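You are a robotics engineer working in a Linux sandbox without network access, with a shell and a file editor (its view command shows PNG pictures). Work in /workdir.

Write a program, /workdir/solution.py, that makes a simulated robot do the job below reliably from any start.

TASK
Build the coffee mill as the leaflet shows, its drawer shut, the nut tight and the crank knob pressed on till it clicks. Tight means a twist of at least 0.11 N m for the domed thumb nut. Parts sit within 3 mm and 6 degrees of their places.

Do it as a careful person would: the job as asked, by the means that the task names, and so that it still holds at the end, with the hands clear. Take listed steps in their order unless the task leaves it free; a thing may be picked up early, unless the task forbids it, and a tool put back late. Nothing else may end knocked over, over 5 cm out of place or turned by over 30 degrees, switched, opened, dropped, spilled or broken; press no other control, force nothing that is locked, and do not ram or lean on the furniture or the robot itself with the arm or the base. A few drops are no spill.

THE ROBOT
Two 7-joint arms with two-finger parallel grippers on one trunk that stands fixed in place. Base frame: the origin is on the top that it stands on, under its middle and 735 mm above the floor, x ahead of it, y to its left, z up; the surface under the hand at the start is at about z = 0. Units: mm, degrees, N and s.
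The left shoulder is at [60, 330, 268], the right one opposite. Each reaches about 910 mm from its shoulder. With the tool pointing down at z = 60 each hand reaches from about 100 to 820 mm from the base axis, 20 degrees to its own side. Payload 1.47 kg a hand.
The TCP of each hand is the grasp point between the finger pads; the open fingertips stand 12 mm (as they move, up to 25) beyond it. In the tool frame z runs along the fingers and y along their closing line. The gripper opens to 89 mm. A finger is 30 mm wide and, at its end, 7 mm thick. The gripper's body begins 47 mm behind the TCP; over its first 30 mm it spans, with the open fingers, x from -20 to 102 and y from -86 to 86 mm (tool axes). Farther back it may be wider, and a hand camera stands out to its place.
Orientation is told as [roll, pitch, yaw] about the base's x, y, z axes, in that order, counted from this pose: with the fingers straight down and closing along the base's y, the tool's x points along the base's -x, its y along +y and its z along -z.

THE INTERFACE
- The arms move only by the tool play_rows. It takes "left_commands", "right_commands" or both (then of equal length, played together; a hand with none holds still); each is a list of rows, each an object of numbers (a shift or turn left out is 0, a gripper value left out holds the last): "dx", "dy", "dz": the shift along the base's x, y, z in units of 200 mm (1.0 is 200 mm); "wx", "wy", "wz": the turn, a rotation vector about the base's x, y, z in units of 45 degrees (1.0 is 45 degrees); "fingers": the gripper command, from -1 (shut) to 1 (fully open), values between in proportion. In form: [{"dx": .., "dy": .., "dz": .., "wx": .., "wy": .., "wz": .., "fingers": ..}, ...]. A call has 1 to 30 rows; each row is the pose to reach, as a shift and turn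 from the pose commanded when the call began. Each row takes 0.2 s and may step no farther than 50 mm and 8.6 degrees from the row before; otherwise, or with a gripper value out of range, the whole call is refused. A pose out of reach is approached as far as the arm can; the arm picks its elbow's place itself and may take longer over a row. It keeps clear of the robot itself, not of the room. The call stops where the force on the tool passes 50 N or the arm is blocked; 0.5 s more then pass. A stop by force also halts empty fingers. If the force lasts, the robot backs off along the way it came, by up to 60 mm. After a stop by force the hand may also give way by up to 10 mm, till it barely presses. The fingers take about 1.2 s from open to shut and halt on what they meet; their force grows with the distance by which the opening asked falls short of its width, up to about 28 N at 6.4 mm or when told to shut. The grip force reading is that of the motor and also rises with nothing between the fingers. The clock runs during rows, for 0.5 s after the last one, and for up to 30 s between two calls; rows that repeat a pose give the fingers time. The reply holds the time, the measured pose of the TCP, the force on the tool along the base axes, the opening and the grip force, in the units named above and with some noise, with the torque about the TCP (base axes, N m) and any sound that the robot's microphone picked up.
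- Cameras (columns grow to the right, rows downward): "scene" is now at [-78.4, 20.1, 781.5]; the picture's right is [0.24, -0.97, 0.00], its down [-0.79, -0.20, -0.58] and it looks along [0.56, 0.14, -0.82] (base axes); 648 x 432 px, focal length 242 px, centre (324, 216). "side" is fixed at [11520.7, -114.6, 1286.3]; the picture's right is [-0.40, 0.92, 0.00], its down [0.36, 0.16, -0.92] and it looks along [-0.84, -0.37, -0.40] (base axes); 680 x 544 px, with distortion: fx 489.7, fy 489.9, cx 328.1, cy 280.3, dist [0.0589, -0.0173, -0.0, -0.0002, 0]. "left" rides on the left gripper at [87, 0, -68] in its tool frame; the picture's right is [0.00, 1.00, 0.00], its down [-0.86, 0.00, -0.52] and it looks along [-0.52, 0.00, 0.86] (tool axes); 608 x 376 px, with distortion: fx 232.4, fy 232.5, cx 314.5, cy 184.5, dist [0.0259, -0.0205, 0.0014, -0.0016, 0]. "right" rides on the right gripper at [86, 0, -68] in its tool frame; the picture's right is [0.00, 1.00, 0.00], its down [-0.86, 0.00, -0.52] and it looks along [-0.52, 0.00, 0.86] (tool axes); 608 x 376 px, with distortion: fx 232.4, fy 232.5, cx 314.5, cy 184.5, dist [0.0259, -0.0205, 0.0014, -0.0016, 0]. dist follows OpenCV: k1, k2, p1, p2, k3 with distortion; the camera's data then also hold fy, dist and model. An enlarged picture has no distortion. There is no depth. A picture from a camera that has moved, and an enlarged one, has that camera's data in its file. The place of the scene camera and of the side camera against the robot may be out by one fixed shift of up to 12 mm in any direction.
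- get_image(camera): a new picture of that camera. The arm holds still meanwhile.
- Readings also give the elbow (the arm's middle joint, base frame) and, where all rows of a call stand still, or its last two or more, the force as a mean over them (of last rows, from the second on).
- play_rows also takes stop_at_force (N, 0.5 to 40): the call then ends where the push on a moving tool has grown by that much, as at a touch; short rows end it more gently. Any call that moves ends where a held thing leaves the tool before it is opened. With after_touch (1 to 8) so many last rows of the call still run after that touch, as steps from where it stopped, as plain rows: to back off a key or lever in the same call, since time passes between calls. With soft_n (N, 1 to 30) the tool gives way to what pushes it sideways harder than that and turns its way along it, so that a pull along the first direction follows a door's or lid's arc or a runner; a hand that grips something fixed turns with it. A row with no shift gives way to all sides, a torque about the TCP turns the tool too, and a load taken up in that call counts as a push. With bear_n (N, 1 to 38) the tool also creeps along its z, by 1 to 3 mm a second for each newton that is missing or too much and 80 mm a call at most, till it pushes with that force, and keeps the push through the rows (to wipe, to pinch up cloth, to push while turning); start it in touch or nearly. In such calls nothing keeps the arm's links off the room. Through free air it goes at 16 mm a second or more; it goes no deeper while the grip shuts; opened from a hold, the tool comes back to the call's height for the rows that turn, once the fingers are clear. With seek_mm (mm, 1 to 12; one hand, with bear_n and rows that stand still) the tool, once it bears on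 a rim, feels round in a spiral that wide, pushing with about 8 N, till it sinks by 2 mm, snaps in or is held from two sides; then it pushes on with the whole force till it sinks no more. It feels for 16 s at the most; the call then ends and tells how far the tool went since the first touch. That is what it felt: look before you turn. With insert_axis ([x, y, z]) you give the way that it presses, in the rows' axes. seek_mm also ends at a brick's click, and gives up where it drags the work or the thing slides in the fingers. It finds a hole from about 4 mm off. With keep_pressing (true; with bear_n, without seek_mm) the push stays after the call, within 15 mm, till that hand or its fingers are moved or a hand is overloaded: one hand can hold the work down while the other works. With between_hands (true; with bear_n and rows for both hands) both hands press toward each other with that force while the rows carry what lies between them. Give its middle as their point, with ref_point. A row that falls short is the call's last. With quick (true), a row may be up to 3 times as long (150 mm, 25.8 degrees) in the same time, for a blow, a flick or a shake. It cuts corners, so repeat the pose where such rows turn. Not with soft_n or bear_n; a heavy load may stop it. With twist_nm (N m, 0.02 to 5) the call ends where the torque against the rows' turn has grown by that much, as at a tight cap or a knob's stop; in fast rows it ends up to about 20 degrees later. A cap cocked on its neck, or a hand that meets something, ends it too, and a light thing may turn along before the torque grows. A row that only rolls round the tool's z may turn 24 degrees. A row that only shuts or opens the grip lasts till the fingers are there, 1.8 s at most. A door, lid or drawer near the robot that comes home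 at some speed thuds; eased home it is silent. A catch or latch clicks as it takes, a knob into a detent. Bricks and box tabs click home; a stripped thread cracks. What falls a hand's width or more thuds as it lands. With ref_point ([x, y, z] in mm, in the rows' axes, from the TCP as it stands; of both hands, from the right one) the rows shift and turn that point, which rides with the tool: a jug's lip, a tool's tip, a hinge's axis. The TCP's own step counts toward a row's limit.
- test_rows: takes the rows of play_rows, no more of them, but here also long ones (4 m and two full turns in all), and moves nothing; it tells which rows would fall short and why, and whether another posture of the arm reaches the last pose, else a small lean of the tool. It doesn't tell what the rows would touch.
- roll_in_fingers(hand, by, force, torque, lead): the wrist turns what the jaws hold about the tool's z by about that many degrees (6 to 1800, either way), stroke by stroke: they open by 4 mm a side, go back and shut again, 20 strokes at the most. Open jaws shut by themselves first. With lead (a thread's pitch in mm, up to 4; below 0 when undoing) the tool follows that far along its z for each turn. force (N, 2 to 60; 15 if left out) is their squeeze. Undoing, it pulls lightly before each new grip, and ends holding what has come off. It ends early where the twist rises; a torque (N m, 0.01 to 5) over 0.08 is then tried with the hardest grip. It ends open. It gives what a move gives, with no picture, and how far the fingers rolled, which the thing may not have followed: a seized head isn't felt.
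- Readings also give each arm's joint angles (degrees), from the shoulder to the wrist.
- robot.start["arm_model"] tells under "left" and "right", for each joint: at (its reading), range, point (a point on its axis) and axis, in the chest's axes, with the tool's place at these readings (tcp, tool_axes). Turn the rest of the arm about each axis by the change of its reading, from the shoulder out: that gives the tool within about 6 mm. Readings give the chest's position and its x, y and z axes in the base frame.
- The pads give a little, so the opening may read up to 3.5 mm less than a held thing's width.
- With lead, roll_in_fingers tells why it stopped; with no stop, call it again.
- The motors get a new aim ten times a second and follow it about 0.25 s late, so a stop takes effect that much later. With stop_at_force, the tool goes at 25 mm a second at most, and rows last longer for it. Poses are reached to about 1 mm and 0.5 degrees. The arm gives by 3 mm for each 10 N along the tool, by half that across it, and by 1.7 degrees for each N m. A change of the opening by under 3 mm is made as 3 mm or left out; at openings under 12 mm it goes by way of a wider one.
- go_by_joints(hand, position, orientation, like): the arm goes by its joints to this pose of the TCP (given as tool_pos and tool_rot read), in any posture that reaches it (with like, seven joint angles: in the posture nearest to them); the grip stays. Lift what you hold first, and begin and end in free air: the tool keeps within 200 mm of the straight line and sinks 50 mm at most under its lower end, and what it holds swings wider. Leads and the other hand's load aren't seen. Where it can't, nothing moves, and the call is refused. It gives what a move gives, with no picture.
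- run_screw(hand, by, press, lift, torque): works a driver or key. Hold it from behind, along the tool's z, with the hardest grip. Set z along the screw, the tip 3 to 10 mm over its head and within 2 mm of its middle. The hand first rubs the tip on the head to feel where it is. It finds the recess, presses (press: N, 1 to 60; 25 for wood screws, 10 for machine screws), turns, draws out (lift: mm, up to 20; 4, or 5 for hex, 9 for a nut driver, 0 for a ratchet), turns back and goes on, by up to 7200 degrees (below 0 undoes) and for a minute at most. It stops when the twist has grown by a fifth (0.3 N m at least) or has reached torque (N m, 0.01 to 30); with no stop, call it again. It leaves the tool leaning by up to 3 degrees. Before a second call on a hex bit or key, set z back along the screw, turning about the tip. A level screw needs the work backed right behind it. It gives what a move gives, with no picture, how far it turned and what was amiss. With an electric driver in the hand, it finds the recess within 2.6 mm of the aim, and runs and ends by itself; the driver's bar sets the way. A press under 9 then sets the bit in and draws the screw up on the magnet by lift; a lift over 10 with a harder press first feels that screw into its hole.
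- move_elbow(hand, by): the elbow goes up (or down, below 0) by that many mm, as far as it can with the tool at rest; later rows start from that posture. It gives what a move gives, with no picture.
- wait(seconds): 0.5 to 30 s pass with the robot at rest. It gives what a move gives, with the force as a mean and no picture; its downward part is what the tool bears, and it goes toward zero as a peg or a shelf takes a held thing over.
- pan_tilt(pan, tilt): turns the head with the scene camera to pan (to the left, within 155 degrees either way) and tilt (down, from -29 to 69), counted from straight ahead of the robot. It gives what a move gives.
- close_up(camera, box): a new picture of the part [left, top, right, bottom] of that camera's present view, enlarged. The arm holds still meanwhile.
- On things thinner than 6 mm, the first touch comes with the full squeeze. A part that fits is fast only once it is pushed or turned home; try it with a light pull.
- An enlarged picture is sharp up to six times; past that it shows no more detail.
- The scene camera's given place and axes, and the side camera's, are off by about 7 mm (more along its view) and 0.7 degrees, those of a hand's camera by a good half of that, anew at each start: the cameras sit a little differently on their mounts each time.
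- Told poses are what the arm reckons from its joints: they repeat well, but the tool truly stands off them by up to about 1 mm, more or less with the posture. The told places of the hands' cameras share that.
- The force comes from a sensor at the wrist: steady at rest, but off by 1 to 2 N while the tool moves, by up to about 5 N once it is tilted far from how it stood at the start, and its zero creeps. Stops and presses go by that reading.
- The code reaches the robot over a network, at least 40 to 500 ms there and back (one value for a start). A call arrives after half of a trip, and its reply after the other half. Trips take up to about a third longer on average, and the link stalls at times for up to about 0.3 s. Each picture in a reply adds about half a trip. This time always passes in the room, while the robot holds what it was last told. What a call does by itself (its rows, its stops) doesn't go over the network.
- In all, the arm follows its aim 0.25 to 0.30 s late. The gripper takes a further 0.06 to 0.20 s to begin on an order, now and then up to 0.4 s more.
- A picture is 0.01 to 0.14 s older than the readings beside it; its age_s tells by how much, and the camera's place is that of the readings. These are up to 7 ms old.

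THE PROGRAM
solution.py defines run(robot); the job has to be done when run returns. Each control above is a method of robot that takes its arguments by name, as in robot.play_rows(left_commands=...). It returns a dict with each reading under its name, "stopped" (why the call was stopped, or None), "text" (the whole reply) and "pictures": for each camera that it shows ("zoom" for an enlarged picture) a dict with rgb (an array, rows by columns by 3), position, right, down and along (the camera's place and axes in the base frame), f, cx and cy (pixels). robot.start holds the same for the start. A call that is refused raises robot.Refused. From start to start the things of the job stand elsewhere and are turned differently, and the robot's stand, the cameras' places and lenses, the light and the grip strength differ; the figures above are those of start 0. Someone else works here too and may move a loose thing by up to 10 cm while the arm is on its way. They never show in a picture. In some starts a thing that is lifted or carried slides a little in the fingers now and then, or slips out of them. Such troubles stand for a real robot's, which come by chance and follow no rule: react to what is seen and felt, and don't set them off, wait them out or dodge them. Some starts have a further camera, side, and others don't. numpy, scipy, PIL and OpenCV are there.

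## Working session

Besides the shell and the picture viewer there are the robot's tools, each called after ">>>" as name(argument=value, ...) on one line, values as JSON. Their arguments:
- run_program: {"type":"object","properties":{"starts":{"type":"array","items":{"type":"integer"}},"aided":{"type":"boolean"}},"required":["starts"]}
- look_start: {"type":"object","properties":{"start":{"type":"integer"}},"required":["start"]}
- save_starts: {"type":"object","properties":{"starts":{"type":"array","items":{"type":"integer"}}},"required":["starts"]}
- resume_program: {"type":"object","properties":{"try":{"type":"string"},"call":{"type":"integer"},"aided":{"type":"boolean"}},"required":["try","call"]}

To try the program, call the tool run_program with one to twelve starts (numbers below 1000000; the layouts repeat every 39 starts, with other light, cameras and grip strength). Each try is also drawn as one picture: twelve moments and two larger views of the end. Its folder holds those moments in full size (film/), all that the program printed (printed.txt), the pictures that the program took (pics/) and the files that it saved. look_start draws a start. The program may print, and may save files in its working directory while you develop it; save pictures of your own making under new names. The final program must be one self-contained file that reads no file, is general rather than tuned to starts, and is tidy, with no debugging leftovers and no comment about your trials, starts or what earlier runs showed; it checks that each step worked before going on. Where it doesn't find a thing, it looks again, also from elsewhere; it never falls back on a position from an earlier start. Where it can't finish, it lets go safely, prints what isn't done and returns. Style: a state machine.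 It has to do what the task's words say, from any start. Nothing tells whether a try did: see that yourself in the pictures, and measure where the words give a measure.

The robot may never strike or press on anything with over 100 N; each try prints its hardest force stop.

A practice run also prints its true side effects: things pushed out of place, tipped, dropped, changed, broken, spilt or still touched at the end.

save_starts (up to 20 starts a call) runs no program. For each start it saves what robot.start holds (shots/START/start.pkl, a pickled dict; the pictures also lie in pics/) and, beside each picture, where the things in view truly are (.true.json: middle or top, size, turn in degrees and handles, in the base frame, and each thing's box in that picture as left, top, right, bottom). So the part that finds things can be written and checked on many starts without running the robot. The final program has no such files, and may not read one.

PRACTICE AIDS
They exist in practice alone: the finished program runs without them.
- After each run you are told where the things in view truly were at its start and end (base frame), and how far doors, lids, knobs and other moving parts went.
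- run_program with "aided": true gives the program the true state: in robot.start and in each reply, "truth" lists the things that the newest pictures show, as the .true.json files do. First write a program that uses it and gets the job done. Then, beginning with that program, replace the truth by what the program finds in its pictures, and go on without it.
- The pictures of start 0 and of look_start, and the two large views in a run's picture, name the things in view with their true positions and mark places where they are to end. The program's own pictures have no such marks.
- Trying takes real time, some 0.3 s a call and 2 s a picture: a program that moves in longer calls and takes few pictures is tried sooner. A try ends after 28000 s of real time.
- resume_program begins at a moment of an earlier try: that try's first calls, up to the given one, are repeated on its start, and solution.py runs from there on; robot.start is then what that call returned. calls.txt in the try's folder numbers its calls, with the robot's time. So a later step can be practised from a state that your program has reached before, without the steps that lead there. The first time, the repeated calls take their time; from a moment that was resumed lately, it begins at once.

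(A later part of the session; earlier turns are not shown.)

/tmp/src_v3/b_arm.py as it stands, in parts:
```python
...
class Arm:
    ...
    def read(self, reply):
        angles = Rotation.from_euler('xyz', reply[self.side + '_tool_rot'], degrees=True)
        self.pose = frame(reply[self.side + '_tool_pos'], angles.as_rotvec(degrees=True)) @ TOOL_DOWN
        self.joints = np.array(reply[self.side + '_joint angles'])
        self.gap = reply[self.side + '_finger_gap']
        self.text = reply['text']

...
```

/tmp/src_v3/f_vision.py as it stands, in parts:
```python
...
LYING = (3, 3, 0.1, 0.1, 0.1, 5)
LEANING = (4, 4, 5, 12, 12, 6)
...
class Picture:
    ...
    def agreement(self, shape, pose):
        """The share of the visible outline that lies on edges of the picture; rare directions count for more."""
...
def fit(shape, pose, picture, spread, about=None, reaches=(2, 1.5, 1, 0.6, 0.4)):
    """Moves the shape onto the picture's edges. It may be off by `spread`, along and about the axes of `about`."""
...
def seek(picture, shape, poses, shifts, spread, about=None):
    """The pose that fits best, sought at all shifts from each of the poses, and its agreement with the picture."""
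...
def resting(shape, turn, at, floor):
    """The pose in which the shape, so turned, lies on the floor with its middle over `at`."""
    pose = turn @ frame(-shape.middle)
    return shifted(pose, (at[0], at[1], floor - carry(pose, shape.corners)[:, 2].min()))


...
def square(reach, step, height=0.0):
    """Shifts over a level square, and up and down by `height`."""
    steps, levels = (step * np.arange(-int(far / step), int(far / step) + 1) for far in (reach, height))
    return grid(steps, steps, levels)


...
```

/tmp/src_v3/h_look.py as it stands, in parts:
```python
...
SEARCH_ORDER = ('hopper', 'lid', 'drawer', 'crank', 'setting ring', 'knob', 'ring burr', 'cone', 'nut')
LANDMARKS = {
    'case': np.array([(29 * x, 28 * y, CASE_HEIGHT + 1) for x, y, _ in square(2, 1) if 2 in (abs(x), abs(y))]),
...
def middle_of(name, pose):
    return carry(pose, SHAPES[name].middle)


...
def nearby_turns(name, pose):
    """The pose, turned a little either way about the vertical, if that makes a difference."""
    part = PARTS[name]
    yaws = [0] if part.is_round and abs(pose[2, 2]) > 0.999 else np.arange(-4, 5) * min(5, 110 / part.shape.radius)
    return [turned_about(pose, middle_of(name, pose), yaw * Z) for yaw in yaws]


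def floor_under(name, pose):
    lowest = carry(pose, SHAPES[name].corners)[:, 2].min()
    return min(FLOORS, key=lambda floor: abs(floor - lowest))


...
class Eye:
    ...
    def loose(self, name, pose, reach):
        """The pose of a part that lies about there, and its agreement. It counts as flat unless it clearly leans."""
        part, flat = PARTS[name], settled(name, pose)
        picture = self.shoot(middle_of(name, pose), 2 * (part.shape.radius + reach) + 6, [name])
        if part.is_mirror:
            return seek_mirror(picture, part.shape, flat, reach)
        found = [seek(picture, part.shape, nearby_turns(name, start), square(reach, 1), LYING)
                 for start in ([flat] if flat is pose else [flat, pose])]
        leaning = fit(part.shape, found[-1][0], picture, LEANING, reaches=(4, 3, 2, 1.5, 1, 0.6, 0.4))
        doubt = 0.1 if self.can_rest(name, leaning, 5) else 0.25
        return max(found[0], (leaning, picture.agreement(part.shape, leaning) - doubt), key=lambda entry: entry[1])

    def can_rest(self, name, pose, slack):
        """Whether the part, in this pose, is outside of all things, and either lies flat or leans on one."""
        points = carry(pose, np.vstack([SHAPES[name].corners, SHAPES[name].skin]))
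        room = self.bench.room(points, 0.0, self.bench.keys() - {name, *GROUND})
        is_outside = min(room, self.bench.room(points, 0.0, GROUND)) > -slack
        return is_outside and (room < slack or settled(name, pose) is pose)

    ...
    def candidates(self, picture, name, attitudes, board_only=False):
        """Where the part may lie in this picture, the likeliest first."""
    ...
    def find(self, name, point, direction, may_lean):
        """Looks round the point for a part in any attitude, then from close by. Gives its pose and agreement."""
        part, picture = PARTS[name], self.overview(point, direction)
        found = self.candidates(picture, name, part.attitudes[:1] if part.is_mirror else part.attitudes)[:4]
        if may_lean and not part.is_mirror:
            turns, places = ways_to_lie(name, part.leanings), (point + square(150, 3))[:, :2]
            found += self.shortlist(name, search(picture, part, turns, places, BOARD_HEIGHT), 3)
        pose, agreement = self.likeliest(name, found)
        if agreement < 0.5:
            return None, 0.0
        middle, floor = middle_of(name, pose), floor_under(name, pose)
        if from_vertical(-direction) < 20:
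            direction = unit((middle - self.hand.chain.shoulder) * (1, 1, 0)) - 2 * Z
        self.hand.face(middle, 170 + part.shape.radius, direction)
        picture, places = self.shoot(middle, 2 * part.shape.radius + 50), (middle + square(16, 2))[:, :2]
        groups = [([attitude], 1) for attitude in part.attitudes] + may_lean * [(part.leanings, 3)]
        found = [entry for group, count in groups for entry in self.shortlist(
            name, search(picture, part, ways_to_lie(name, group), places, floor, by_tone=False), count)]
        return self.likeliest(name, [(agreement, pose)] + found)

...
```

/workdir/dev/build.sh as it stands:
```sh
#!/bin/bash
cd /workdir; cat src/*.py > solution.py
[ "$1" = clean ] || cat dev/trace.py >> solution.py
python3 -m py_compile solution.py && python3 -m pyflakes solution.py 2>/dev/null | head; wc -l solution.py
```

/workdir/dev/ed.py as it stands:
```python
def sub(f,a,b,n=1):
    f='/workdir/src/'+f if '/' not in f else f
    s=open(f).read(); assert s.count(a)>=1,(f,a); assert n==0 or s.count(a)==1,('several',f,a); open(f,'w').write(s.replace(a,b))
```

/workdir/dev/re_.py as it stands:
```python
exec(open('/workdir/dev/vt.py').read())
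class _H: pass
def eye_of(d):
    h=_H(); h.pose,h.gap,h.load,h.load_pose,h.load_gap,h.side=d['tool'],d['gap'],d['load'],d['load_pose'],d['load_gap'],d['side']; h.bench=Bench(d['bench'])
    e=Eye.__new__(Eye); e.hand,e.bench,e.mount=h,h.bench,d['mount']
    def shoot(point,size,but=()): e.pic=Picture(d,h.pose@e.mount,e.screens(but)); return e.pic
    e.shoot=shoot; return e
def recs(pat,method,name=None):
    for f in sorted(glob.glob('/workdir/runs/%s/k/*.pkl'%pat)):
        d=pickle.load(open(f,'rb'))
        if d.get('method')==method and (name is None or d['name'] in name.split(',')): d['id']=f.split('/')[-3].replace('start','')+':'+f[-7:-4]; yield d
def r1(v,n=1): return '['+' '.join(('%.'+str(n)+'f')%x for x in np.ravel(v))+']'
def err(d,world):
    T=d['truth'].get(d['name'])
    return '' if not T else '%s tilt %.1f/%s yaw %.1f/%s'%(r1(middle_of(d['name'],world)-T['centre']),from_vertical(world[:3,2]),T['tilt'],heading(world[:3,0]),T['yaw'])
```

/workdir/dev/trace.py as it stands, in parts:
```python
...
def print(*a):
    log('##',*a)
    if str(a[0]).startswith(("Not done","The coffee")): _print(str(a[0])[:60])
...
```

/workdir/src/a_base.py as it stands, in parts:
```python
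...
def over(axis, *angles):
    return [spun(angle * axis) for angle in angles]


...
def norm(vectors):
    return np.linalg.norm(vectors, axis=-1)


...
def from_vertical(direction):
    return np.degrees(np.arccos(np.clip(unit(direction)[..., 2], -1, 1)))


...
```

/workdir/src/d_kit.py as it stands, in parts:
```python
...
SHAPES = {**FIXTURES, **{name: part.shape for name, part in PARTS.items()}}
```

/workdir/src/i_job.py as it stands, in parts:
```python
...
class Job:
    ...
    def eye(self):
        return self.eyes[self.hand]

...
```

```bash
cd /workdir && cp -r src /tmp/src_v4a && cat > /tmp/e.py <<'E'
exec(open('/workdir/dev/ed.py').read())
sub('h_look.py', """        found = self.candidates(picture, name, part.attitudes[:1] if part.is_mirror else part.attitudes)[:4]
        if may_lean and not part.is_mirror:
""", """        found = self.candidates(picture, name, part.attitudes[:1])[:4]
        if not part.is_mirror:
            found[2:] = self.candidates(picture, name, part.attitudes[1:])[:3]
        if may_lean and not part.is_mirror:
""")
sub('h_look.py', """        found = [seek(picture, part.shape, nearby_turns(name, start), square(reach, 1), LYING)
                 for start in ([flat] if flat is pose else [flat, pose])]
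        leaning = fit(part.shape, found[-1][0], picture, LEANING, reaches=(4, 3, 2, 1.5, 1, 0.6, 0.4))
        doubt = 0.1 if self.can_rest(name, leaning, 5) else 0.25
        return max(found[0], (leaning, picture.agreement(part.shape, leaning) - doubt), key=lambda entry: entry[1])
""", """        found = [seek(picture, part.shape, nearby_turns(name, flat), square(reach, 1), LYING)]
        starts = [found[0] if flat is pose else seek(picture, part.shape, nearby_turns(name, pose), square(reach, 1), LYING)]
        if not part.is_round and 0.45 < starts[0][1] < part.clarity + 0.05:
            tipped = [resting(part.shape, pose @ tip, middle_of(name, pose), floor_under(name, pose)) for tip in TIPS]
            starts.append(seek(picture, part.shape, tipped, square(reach, 1), LYING))
        for start, _ in starts:
            leaning = fit(part.shape, start, picture, LEANING, reaches=(4, 3, 2, 1.5, 1, 0.6, 0.4))
            doubt = 0.1 if self.can_rest(name, leaning, 5) else 0.25
            found.append((leaning, picture.agreement(part.shape, leaning) - doubt))
        return max(found, key=lambda entry: entry[1])
""")
sub('h_look.py', "LANDMARKS = {", "TIPS = over(Y, -12, -6, 6, 12)\nLANDMARKS = {")
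E
python3 /tmp/e.py; head -5 dev/vt.py; cat > /tmp/q.py <<'E'
exec(open('/workdir/dev/re_.py').read())
import time
P=resting(SHAPES['setting ring'],np.eye(4),(532,-378),9)
for d in recs('057_start627','loose','crank'):
    if norm(middle_of('crank',d['args'][1])[:2]-(533,-360))>15 or 'crank' not in d['truth']: continue
    if d['args'][2]!=8 and int(d['id'][-3:])>200: continue
    e=eye_of(d); e.bench['setting ring']=P; t=time.time()
    q,a=e.loose(*d['args']); print(d['id'],d['args'][2],'was %.2f t%.0f'%(d['out'][1],from_vertical(d['out'][0][:3,2])),'now %.2f'%a,err(d,q),'%.1f'%(time.time()-t))
E
dev/build.sh; python3 /tmp/q.py
```

```text
exec(open('/workdir/dev/load.py').read())
sys.path.insert(0,'/workdir/dev'); from show import sheet,label
STARTS=sorted(int(os.path.basename(f)[:-4]) for f in glob.glob('/workdir/data/[0-9]*.pkl'))
def data(s): return {d['tag']:d for d in pickle.load(open(f'/workdir/data/{s}.pkl','rb'))}
def draw(p,items,text='',rot=True,col=(0,255,255)):
2268 solution.py
057_627:133 8 was 0.76 t0 now 0.77 [-0.3 -0.2 -2.4] tilt 7.2/10 yaw -139.9/-140.0 2.7
057_627:152 5 was 0.65 t7 now 0.81 [1.2 0.5 -1.0] tilt 7.5/10 yaw -139.9/-140.0 4.1
057_627:153 5 was 0.93 t0 now 0.93 [0.6 -0.1 -8.5] tilt 0.0/10 yaw -139.9/-140.0 2.7
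057_627:154 5 was 0.53 t30 now 0.78 [-0.6 -0.5 -6.7] tilt 7.1/10 yaw -139.8/-140.0 4.0
057_627:156 5 was 0.73 t25 now 0.69 [-0.7 -0.4 -5.1] tilt 24.6/10 yaw -138.0/-140.0 2.8
057_627:157 5 was 0.68 t25 now 0.68 [-1.1 -0.1 -4.3] tilt 24.5/10 yaw -138.3/-140.0 2.7
057_627:158 5 was 0.74 t30 now 0.74 [-1.6 -0.1 -4.7] tilt 30.0/10 yaw -135.4/-140.0 2.7
057_627:159 5 was 0.69 t30 now 0.69 [-2.0 -0.4 -4.7] tilt 30.0/10 yaw 44.0/-140.0 2.7
057_627:160 5 was 0.57 t90 now 0.55 [5.3 -8.0 -10.0] tilt 90.0/10 yaw 48.3/-140.0 2.7
057_627:161 5 was 0.50 t90 now 0.49 [6.1 -9.0 -10.0] tilt 90.0/10 yaw -137.9/-140.0 2.6
057_627:162 5 was 0.76 t30 now 0.76 [-1.7 -0.1 -4.7] tilt 30.0/10 yaw -135.4/-140.0 4.0
057_627:163 5 was 0.68 t0 now 0.69 [1.7 -3.2 -8.5] tilt 0.0/10 yaw -136.5/-140.0 4.1
057_627:164 5 was 0.46 t62 now 0.49 [-2.1 -1.4 16.5] tilt 61.8/10 yaw -47.7/-140.0 4.0
057_627:166 5 was 0.91 t0 now 0.91 [0.9 -1.5 -8.5] tilt 0.0/10 yaw -138.6/-140.0 1.5
057_627:167 5 was 0.49 t11 now 0.52 [-3.9 -6.9 -8.5] tilt 0.0/10 yaw 42.2/-140.0 2.7
057_627:168 5 was 0.55 t90 now 0.53 [5.7 -6.9 -9.1] tilt 106.9/10 yaw -141.0/-140.0 2.7
057_627:171 5 was 0.69 t24 now 0.68 [-1.0 0.1 -4.3] tilt 24.2/10 yaw -138.6/-140.0 2.7
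057_627:172 5 was 0.69 t24 now 0.69 [1.8 -3.2 -8.5] tilt 0.0/10 yaw -136.4/-140.0 2.6
057_627:173 5 was 0.73 t30 now 0.73 [-1.6 0.2 -4.7] tilt 30.0/10 yaw -135.5/-140.0 2.6
057_627:174 5 was 0.70 t30 now 0.70 [-2.0 -0.2 -4.7] tilt 30.0/10 yaw 43.8/-140.0 2.5
057_627:175 5 was 0.59 t90 now 0.56 [5.1 -7.5 -10.0] tilt 90.0/10 yaw 47.8/-140.0 2.6
057_627:176 5 was 0.52 t90 now 0.51 [6.1 -8.6 -10.0] tilt 90.0/10 yaw -138.0/-140.0 2.6
057_627:178 5 was 0.70 t30 now 0.65 [1.0 1.2 -4.7] tilt 30.0/10 yaw -135.8/-140.0 2.7
057_627:180 5 was 0.33 t90 now 0.32 [8.8 -4.4 -10.0] tilt 90.0/10 yaw 50.1/-140.0 1.4
057_627:183 5 was 0.74 t30 now 0.74 [-1.7 -0.2 -4.7] tilt 30.0/10 yaw -135.5/-140.0 2.6
057_627:184 5 was 0.69 t25 now 0.68 [1.8 -3.5 -8.5] tilt 0.0/10 yaw -136.4/-140.0 2.6
057_627:185 5 was 0.74 t30 now 0.74 [-1.6 -0.1 -4.7] tilt 30.0/10 yaw -135.5/-140.0 2.7
057_627:186 5 was 0.69 t30 now 0.69 [-2.1 -0.5 -4.7] tilt 30.0/10 yaw 43.9/-140.0 2.7
057_627:187 5 was 0.58 t90 now 0.57 [5.0 -7.6 -10.0] tilt 90.0/10 yaw 47.8/-140.0 2.7
057_627:188 5 was 0.52 t90 now 0.50 [6.2 -9.0 -10.0] tilt 90.0/10 yaw -137.9/-140.0 2.7
057_627:198 5 was 0.70 t10 now 0.85 [0.2 0.2 -1.9] tilt 9.9/10 yaw -139.9/-140.0 2.7
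057_627:199 5 was 0.70 t10 now 0.85 [0.1 -0.2 -1.5] tilt 10.0/10 yaw -139.8/-140.0 3.1
057_627:260 8 was 0.73 t9 now 0.87 [-0.2 0.1 -0.1] tilt 9.2/10 yaw -139.9/-140.0 2.7
057_627:398 8 was 0.58 t30 now 0.59 [0.7 -0.8 -4.7] tilt 30.0/10 yaw -135.4/-140.0 2.7
057_627:540 8 was 0.73 t30 now 0.73 [-1.6 -0.8 -4.7] tilt 30.0/10 yaw -136.1/-140.0 2.6
057_627:597 8 was 0.63 t30 now 0.63 [-1.4 -0.1 -4.7] tilt 30.0/10 yaw -134.8/-140.0 2.6
057_627:794 8 was 0.63 t30 now 0.63 [-0.0 3.2 -4.7] tilt 30.0/10 yaw -138.6/-140.0 1.8
057_627:929 8 was 0.73 t30 now 0.73 [-0.7 1.4 -4.7] tilt 29.9/10 yaw -136.9/-140.0 2.7
```

```bash
cd /workdir && cp /tmp/src_v4a/h_look.py src/h_look.py && cat > /tmp/e.py <<'E'
exec(open('/workdir/dev/ed.py').read())
sub('h_look.py', """        found = self.candidates(picture, name, part.attitudes[:1] if part.is_mirror else part.attitudes)[:4]
        if may_lean and not part.is_mirror:
""", """        found = self.candidates(picture, name, part.attitudes[:1])[:4]
        if not part.is_mirror:
            found[2:] = self.candidates(picture, name, part.attitudes[1:])[:3]
        if may_lean and not part.is_mirror:
""")
E
python3 /tmp/e.py; echo 2 > dev/until.txt; dev/build.sh
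```

```text
2262 solution.py
```

>>> run_program(starts=[627,3], aided=true)

```text
start 627: the program ran to its end; ended at 1004 s after 512 calls; force stops 0; side effects: none; picture: runs/058_start627/film.png
truly, at the start (base frame, mm): grounds drawer middle [402.0, -257.0, 34.0], turned -85.0 degrees; mill spindle middle [385.0, -108.0, 73.0], turned 0.0 degrees; cone burr middle [265.0, -116.0, 22.0], turned 136.0 degrees; ring burr middle [385.0, -356.0, 24.0], turned -93.0 degrees; bean hopper middle [714.0, -131.0, 31.0], turned 163.0 degrees; copper hopper lid middle [882.0, -69.0, 21.0], turned 126.0 degrees; setting ring middle [532.0, -378.0, 13.0], turned 11.0 degrees; mill crank middle [533.0, -360.0, 30.0], turned -140.0 degrees; domed thumb nut middle [796.0, -190.0, 19.0], turned 98.0 degrees; wooden crank knob middle [599.0, -269.0, 21.0], turned -113.0 degrees; coffee mill leaflet middle [545.0, 63.0, 142.0], turned 0.0 degrees; inlaid mill case middle [545.0, -152.0, 58.0], turned 0.0 degrees; coffee mill board middle [545.0, -108.0, 14.0], turned 0.0 degrees
truly, at the end (base frame, mm): grounds drawer middle [546.0, -171.0, 44.0], turned 0.0 degrees; mill spindle middle [385.0, -108.0, 73.0], turned 0.0 degrees; cone burr middle [265.0, -116.0, 22.0], turned 136.0 degrees; ring burr middle [385.0, -356.0, 24.0], turned -93.0 degrees; bean hopper middle [714.0, -131.0, 31.0], turned 163.0 degrees; copper hopper lid middle [882.0, -69.0, 21.0], turned 126.0 degrees; setting ring middle [686.0, -306.0, 17.0], turned -22.0 degrees; mill crank middle [702.0, -329.0, 22.0], turned -114.0 degrees; domed thumb nut middle [796.0, -190.0, 19.0], turned 98.0 degrees; wooden crank knob middle [685.0, -228.0, 21.0], turned -95.0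 degrees
The coffee mill is built.

start 3: the program ran to its end; ended at 716 s after 431 calls; force stops 0; side effects: none; picture: runs/058_start3/film.png
truly, at the start (base frame, mm): grounds drawer middle [402.0, -257.0, 34.0], turned -85.0 degrees; mill spindle middle [385.0, -108.0, 73.0], turned 0.0 degrees; cone burr middle [265.0, -116.0, 22.0], turned 136.0 degrees; ring burr middle [385.0, -356.0, 24.0], turned -93.0 degrees; bean hopper middle [714.0, -131.0, 31.0], turned 163.0 degrees; copper hopper lid middle [882.0, -69.0, 21.0], turned 126.0 degrees; setting ring middle [532.0, -378.0, 13.0], turned 11.0 degrees; mill crank middle [533.0, -360.0, 30.0], turned -140.0 degrees; domed thumb nut middle [796.0, -190.0, 19.0], turned 98.0 degrees; wooden crank knob middle [599.0, -269.0, 21.0], turned -113.0 degrees; inlaid mill case middle [545.0, -152.0, 58.0], turned 0.0 degrees; coffee mill leaflet middle [545.0, 63.0, 142.0], turned 0.0 degrees; coffee mill board middle [545.0, -108.0, 14.0], turned 0.0 degrees
truly, at the end (base frame, mm): grounds drawer middle [546.0, -171.0, 44.0], turned 0.0 degrees; mill spindle middle [385.0, -108.0, 73.0], turned 0.0 degrees; cone burr middle [265.0, -116.0, 22.0], turned 136.0 degrees; ring burr middle [385.0, -356.0, 24.0], turned -93.0 degrees; bean hopper middle [714.0, -131.0, 31.0], turned 163.0 degrees; copper hopper lid middle [882.0, -69.0, 21.0], turned 126.0 degrees; setting ring middle [467.0, -327.0, 13.0], turned -18.0 degrees; mill crank middle [707.0, -306.0, 22.0], turned -180.0 degrees; domed thumb nut middle [796.0, -190.0, 19.0], turned 98.0 degrees; wooden crank knob middle [686.0, -228.0, 21.0], turned -95.0 degrees
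The coffee mill is built.
```

```bash
cd /workdir; for s in 627 3; do grep -n "^LOCATE\| plan \|##\|survey\|END" runs/058_start$s/log.txt | cut -c1-200; done
```

```text
16:  survey drawer [402 -257] spindle [385 -107] cone [265 -115] ring burr [385 -355] hopper [714 -131] lid [882 -68] crank [534 -362] nut [794 -189] knob [600 -269]
19:LOCATE setting ring call 24 t47 real 103 cpu 67
122:  plan right crank aside tilt 0>-0 lift 0.0 w 22.0 42.0 [] at [563 -337 36] to [744 -306 36]
127:## PICK: the crank is not as it was seen
137:LOCATE crank call 219 t405 real 559 cpu 197
205:  plan right setting ring aside tilt -0>-0 lift 0.0 w 34 54 [] at [523 -384 36] to [675 -306 36]
221:LOCATE setting ring call 357 t715 real 1040 cpu 363
235:  plan right crank aside tilt -6>10 lift 0.0 w 7.0 27.0 [] at [498 -378 47] to [435 -346 45]
240:## PICK: the crank is not as it was seen
250:LOCATE crank call 392 t763 real 1121 cpu 382
267:  plan right knob aside tilt 3>3 lift 0.0 w 27.0 47.0 [] at [601 -271 39] to [687 -226 39]
282:LOCATE knob call 433 t867 real 1264 cpu 424
297:  plan right drawer final tilt -0>-0 lift 69 w 59 79 [] at [389 -258 53] to [545 -253 65]
332:## Done: put in the drawer
351:## Done: shut the drawer
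355:## The coffee mill is built.
356:END t1004 real 1439 cpu 446
16:  survey drawer [402 -257] spindle [386 -107] cone [265 -116] ring burr [385 -356] hopper [713 -131] lid [882 -69] crank [534 -363] nut [795 -190] knob [600 -269]
19:LOCATE setting ring call 24 t41 real 95 cpu 61
131:  plan right crank aside tilt 0>-0 lift 0.0 w 22.0 42.0 [] at [563 -337 36] to [744 -307 36]
136:## PICK: the crank is not as it was seen
146:LOCATE crank call 240 t371 real 551 cpu 207
163:  plan right crank aside tilt 8>-0 lift 0.0 w 11.4 31.4 [] at [536 -355 43] to [710 -307 36]
178:LOCATE crank call 281 t457 real 665 cpu 243
195:  plan right setting ring aside tilt 0>-0 lift 0.0 w 34 54 [] at [531 -378 36] to [466 -327 36]
210:LOCATE setting ring call 322 t534 real 783 cpu 275
224:  plan right knob aside tilt 3>3 lift 0.0 w 27.0 47.0 [] at [600 -272 39] to [687 -227 39]
239:LOCATE knob call 357 t602 real 885 cpu 302
254:  plan right drawer final tilt -0>-0 lift 69 w 59 79 [] at [389 -258 53] to [545 -253 65]
284:## Done: put in the drawer
303:## Done: shut the drawer
307:## The coffee mill is built.
308:END t716 real 1049 cpu 327
```

```bash
cd /workdir && rm -f dev/until.txt && dev/build.sh clean && awk 'length>120' solution.py && python3 -m pyflakes solution.py 2>&1 | head; cp solution.py /tmp/final_v4.py; rm -rf /tmp/src_v4; cp -r src /tmp/src_v4; diff /tmp/final_v3.py solution.py
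```

```text
2153 solution.py
python3.13: No module named pyflakes
458a459,460
>     'columns': Shape(*(Turned([(0, 0), (70, 0), (70, 310), (0, 330)], frame((60, y, 0)), 8) for y in (-330, 330)),
>                      spacing=2000),
620a623
> MOST_BACK_SWING = 88.0
665c668,669
<         self.bench = bench
---
>         self.bench, outward = bench, np.sign(self.chain.shoulder[1])
>         self.parked = placed(pointing_down(180 + 20 * outward), self.chain.shoulder + (300, 110 * outward, 150))
677c681
<         return np.where(reached & (self.chain.slack(joints) > 4), room, -np.inf)
---
>         return np.where(reached & (self.chain.slack(joints) > 4) & (joints[:, 1] > -MOST_BACK_SWING), room, -np.inf)
735a740,741
>         if self.joints[5] < 0 or abs(self.joints[2]) > 90:
>             self.unwind()
776,777d781
<         outward = np.sign(self.chain.shoulder[1])
<         pose = placed(pointing_down(180 + 20 * outward), self.chain.shoulder + (300, 110 * outward, 150))
779c783
<             self.travel(pose)
---
>             self.travel(self.parked)
781,782c785,790
<             self.move(placed(self.goal, np.r_[self.goal[:2, 3], max(self.goal[2, 3], 400)]))
<             self.swing(pose, self.chain.upright(pose[None])[0][0])
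---
>             self.unwind()
> 
>     def unwind(self):
>         """Parks by a way above all things, and so gets from any posture into the upright one."""
>         self.move(placed(self.goal, np.r_[self.goal[:2, 3], max(self.goal[2, 3], 400)]))
>         self.swing(self.parked, self.chain.upright(self.parked[None])[0][0])
1507c1515,1517
<         found = self.candidates(picture, name, part.attitudes[:1] if part.is_mirror else part.attitudes)[:4]
---
>         found = self.candidates(picture, name, part.attitudes[:1])[:4]
>         if not part.is_mirror:
>             found[2:] = self.candidates(picture, name, part.attitudes[1:])[:3]
1577c1587
<         self.robot, self.bench = robot, Bench(table=np.eye(4))
---
>         self.robot, self.bench = robot, Bench(table=np.eye(4), columns=np.eye(4))
1840c1850,1851
<         planned = self.bench[name] @ task.grasp
---
>         planned, failed = self.bench[name] @ task.grasp, self.planners[hand].failed
>         failed.append(planned)
1853d1863
<         self.planners[hand].failed.append(grasp)
1859c1869
<         self.planners[hand].failed.pop()
---
>         failed.pop()
```

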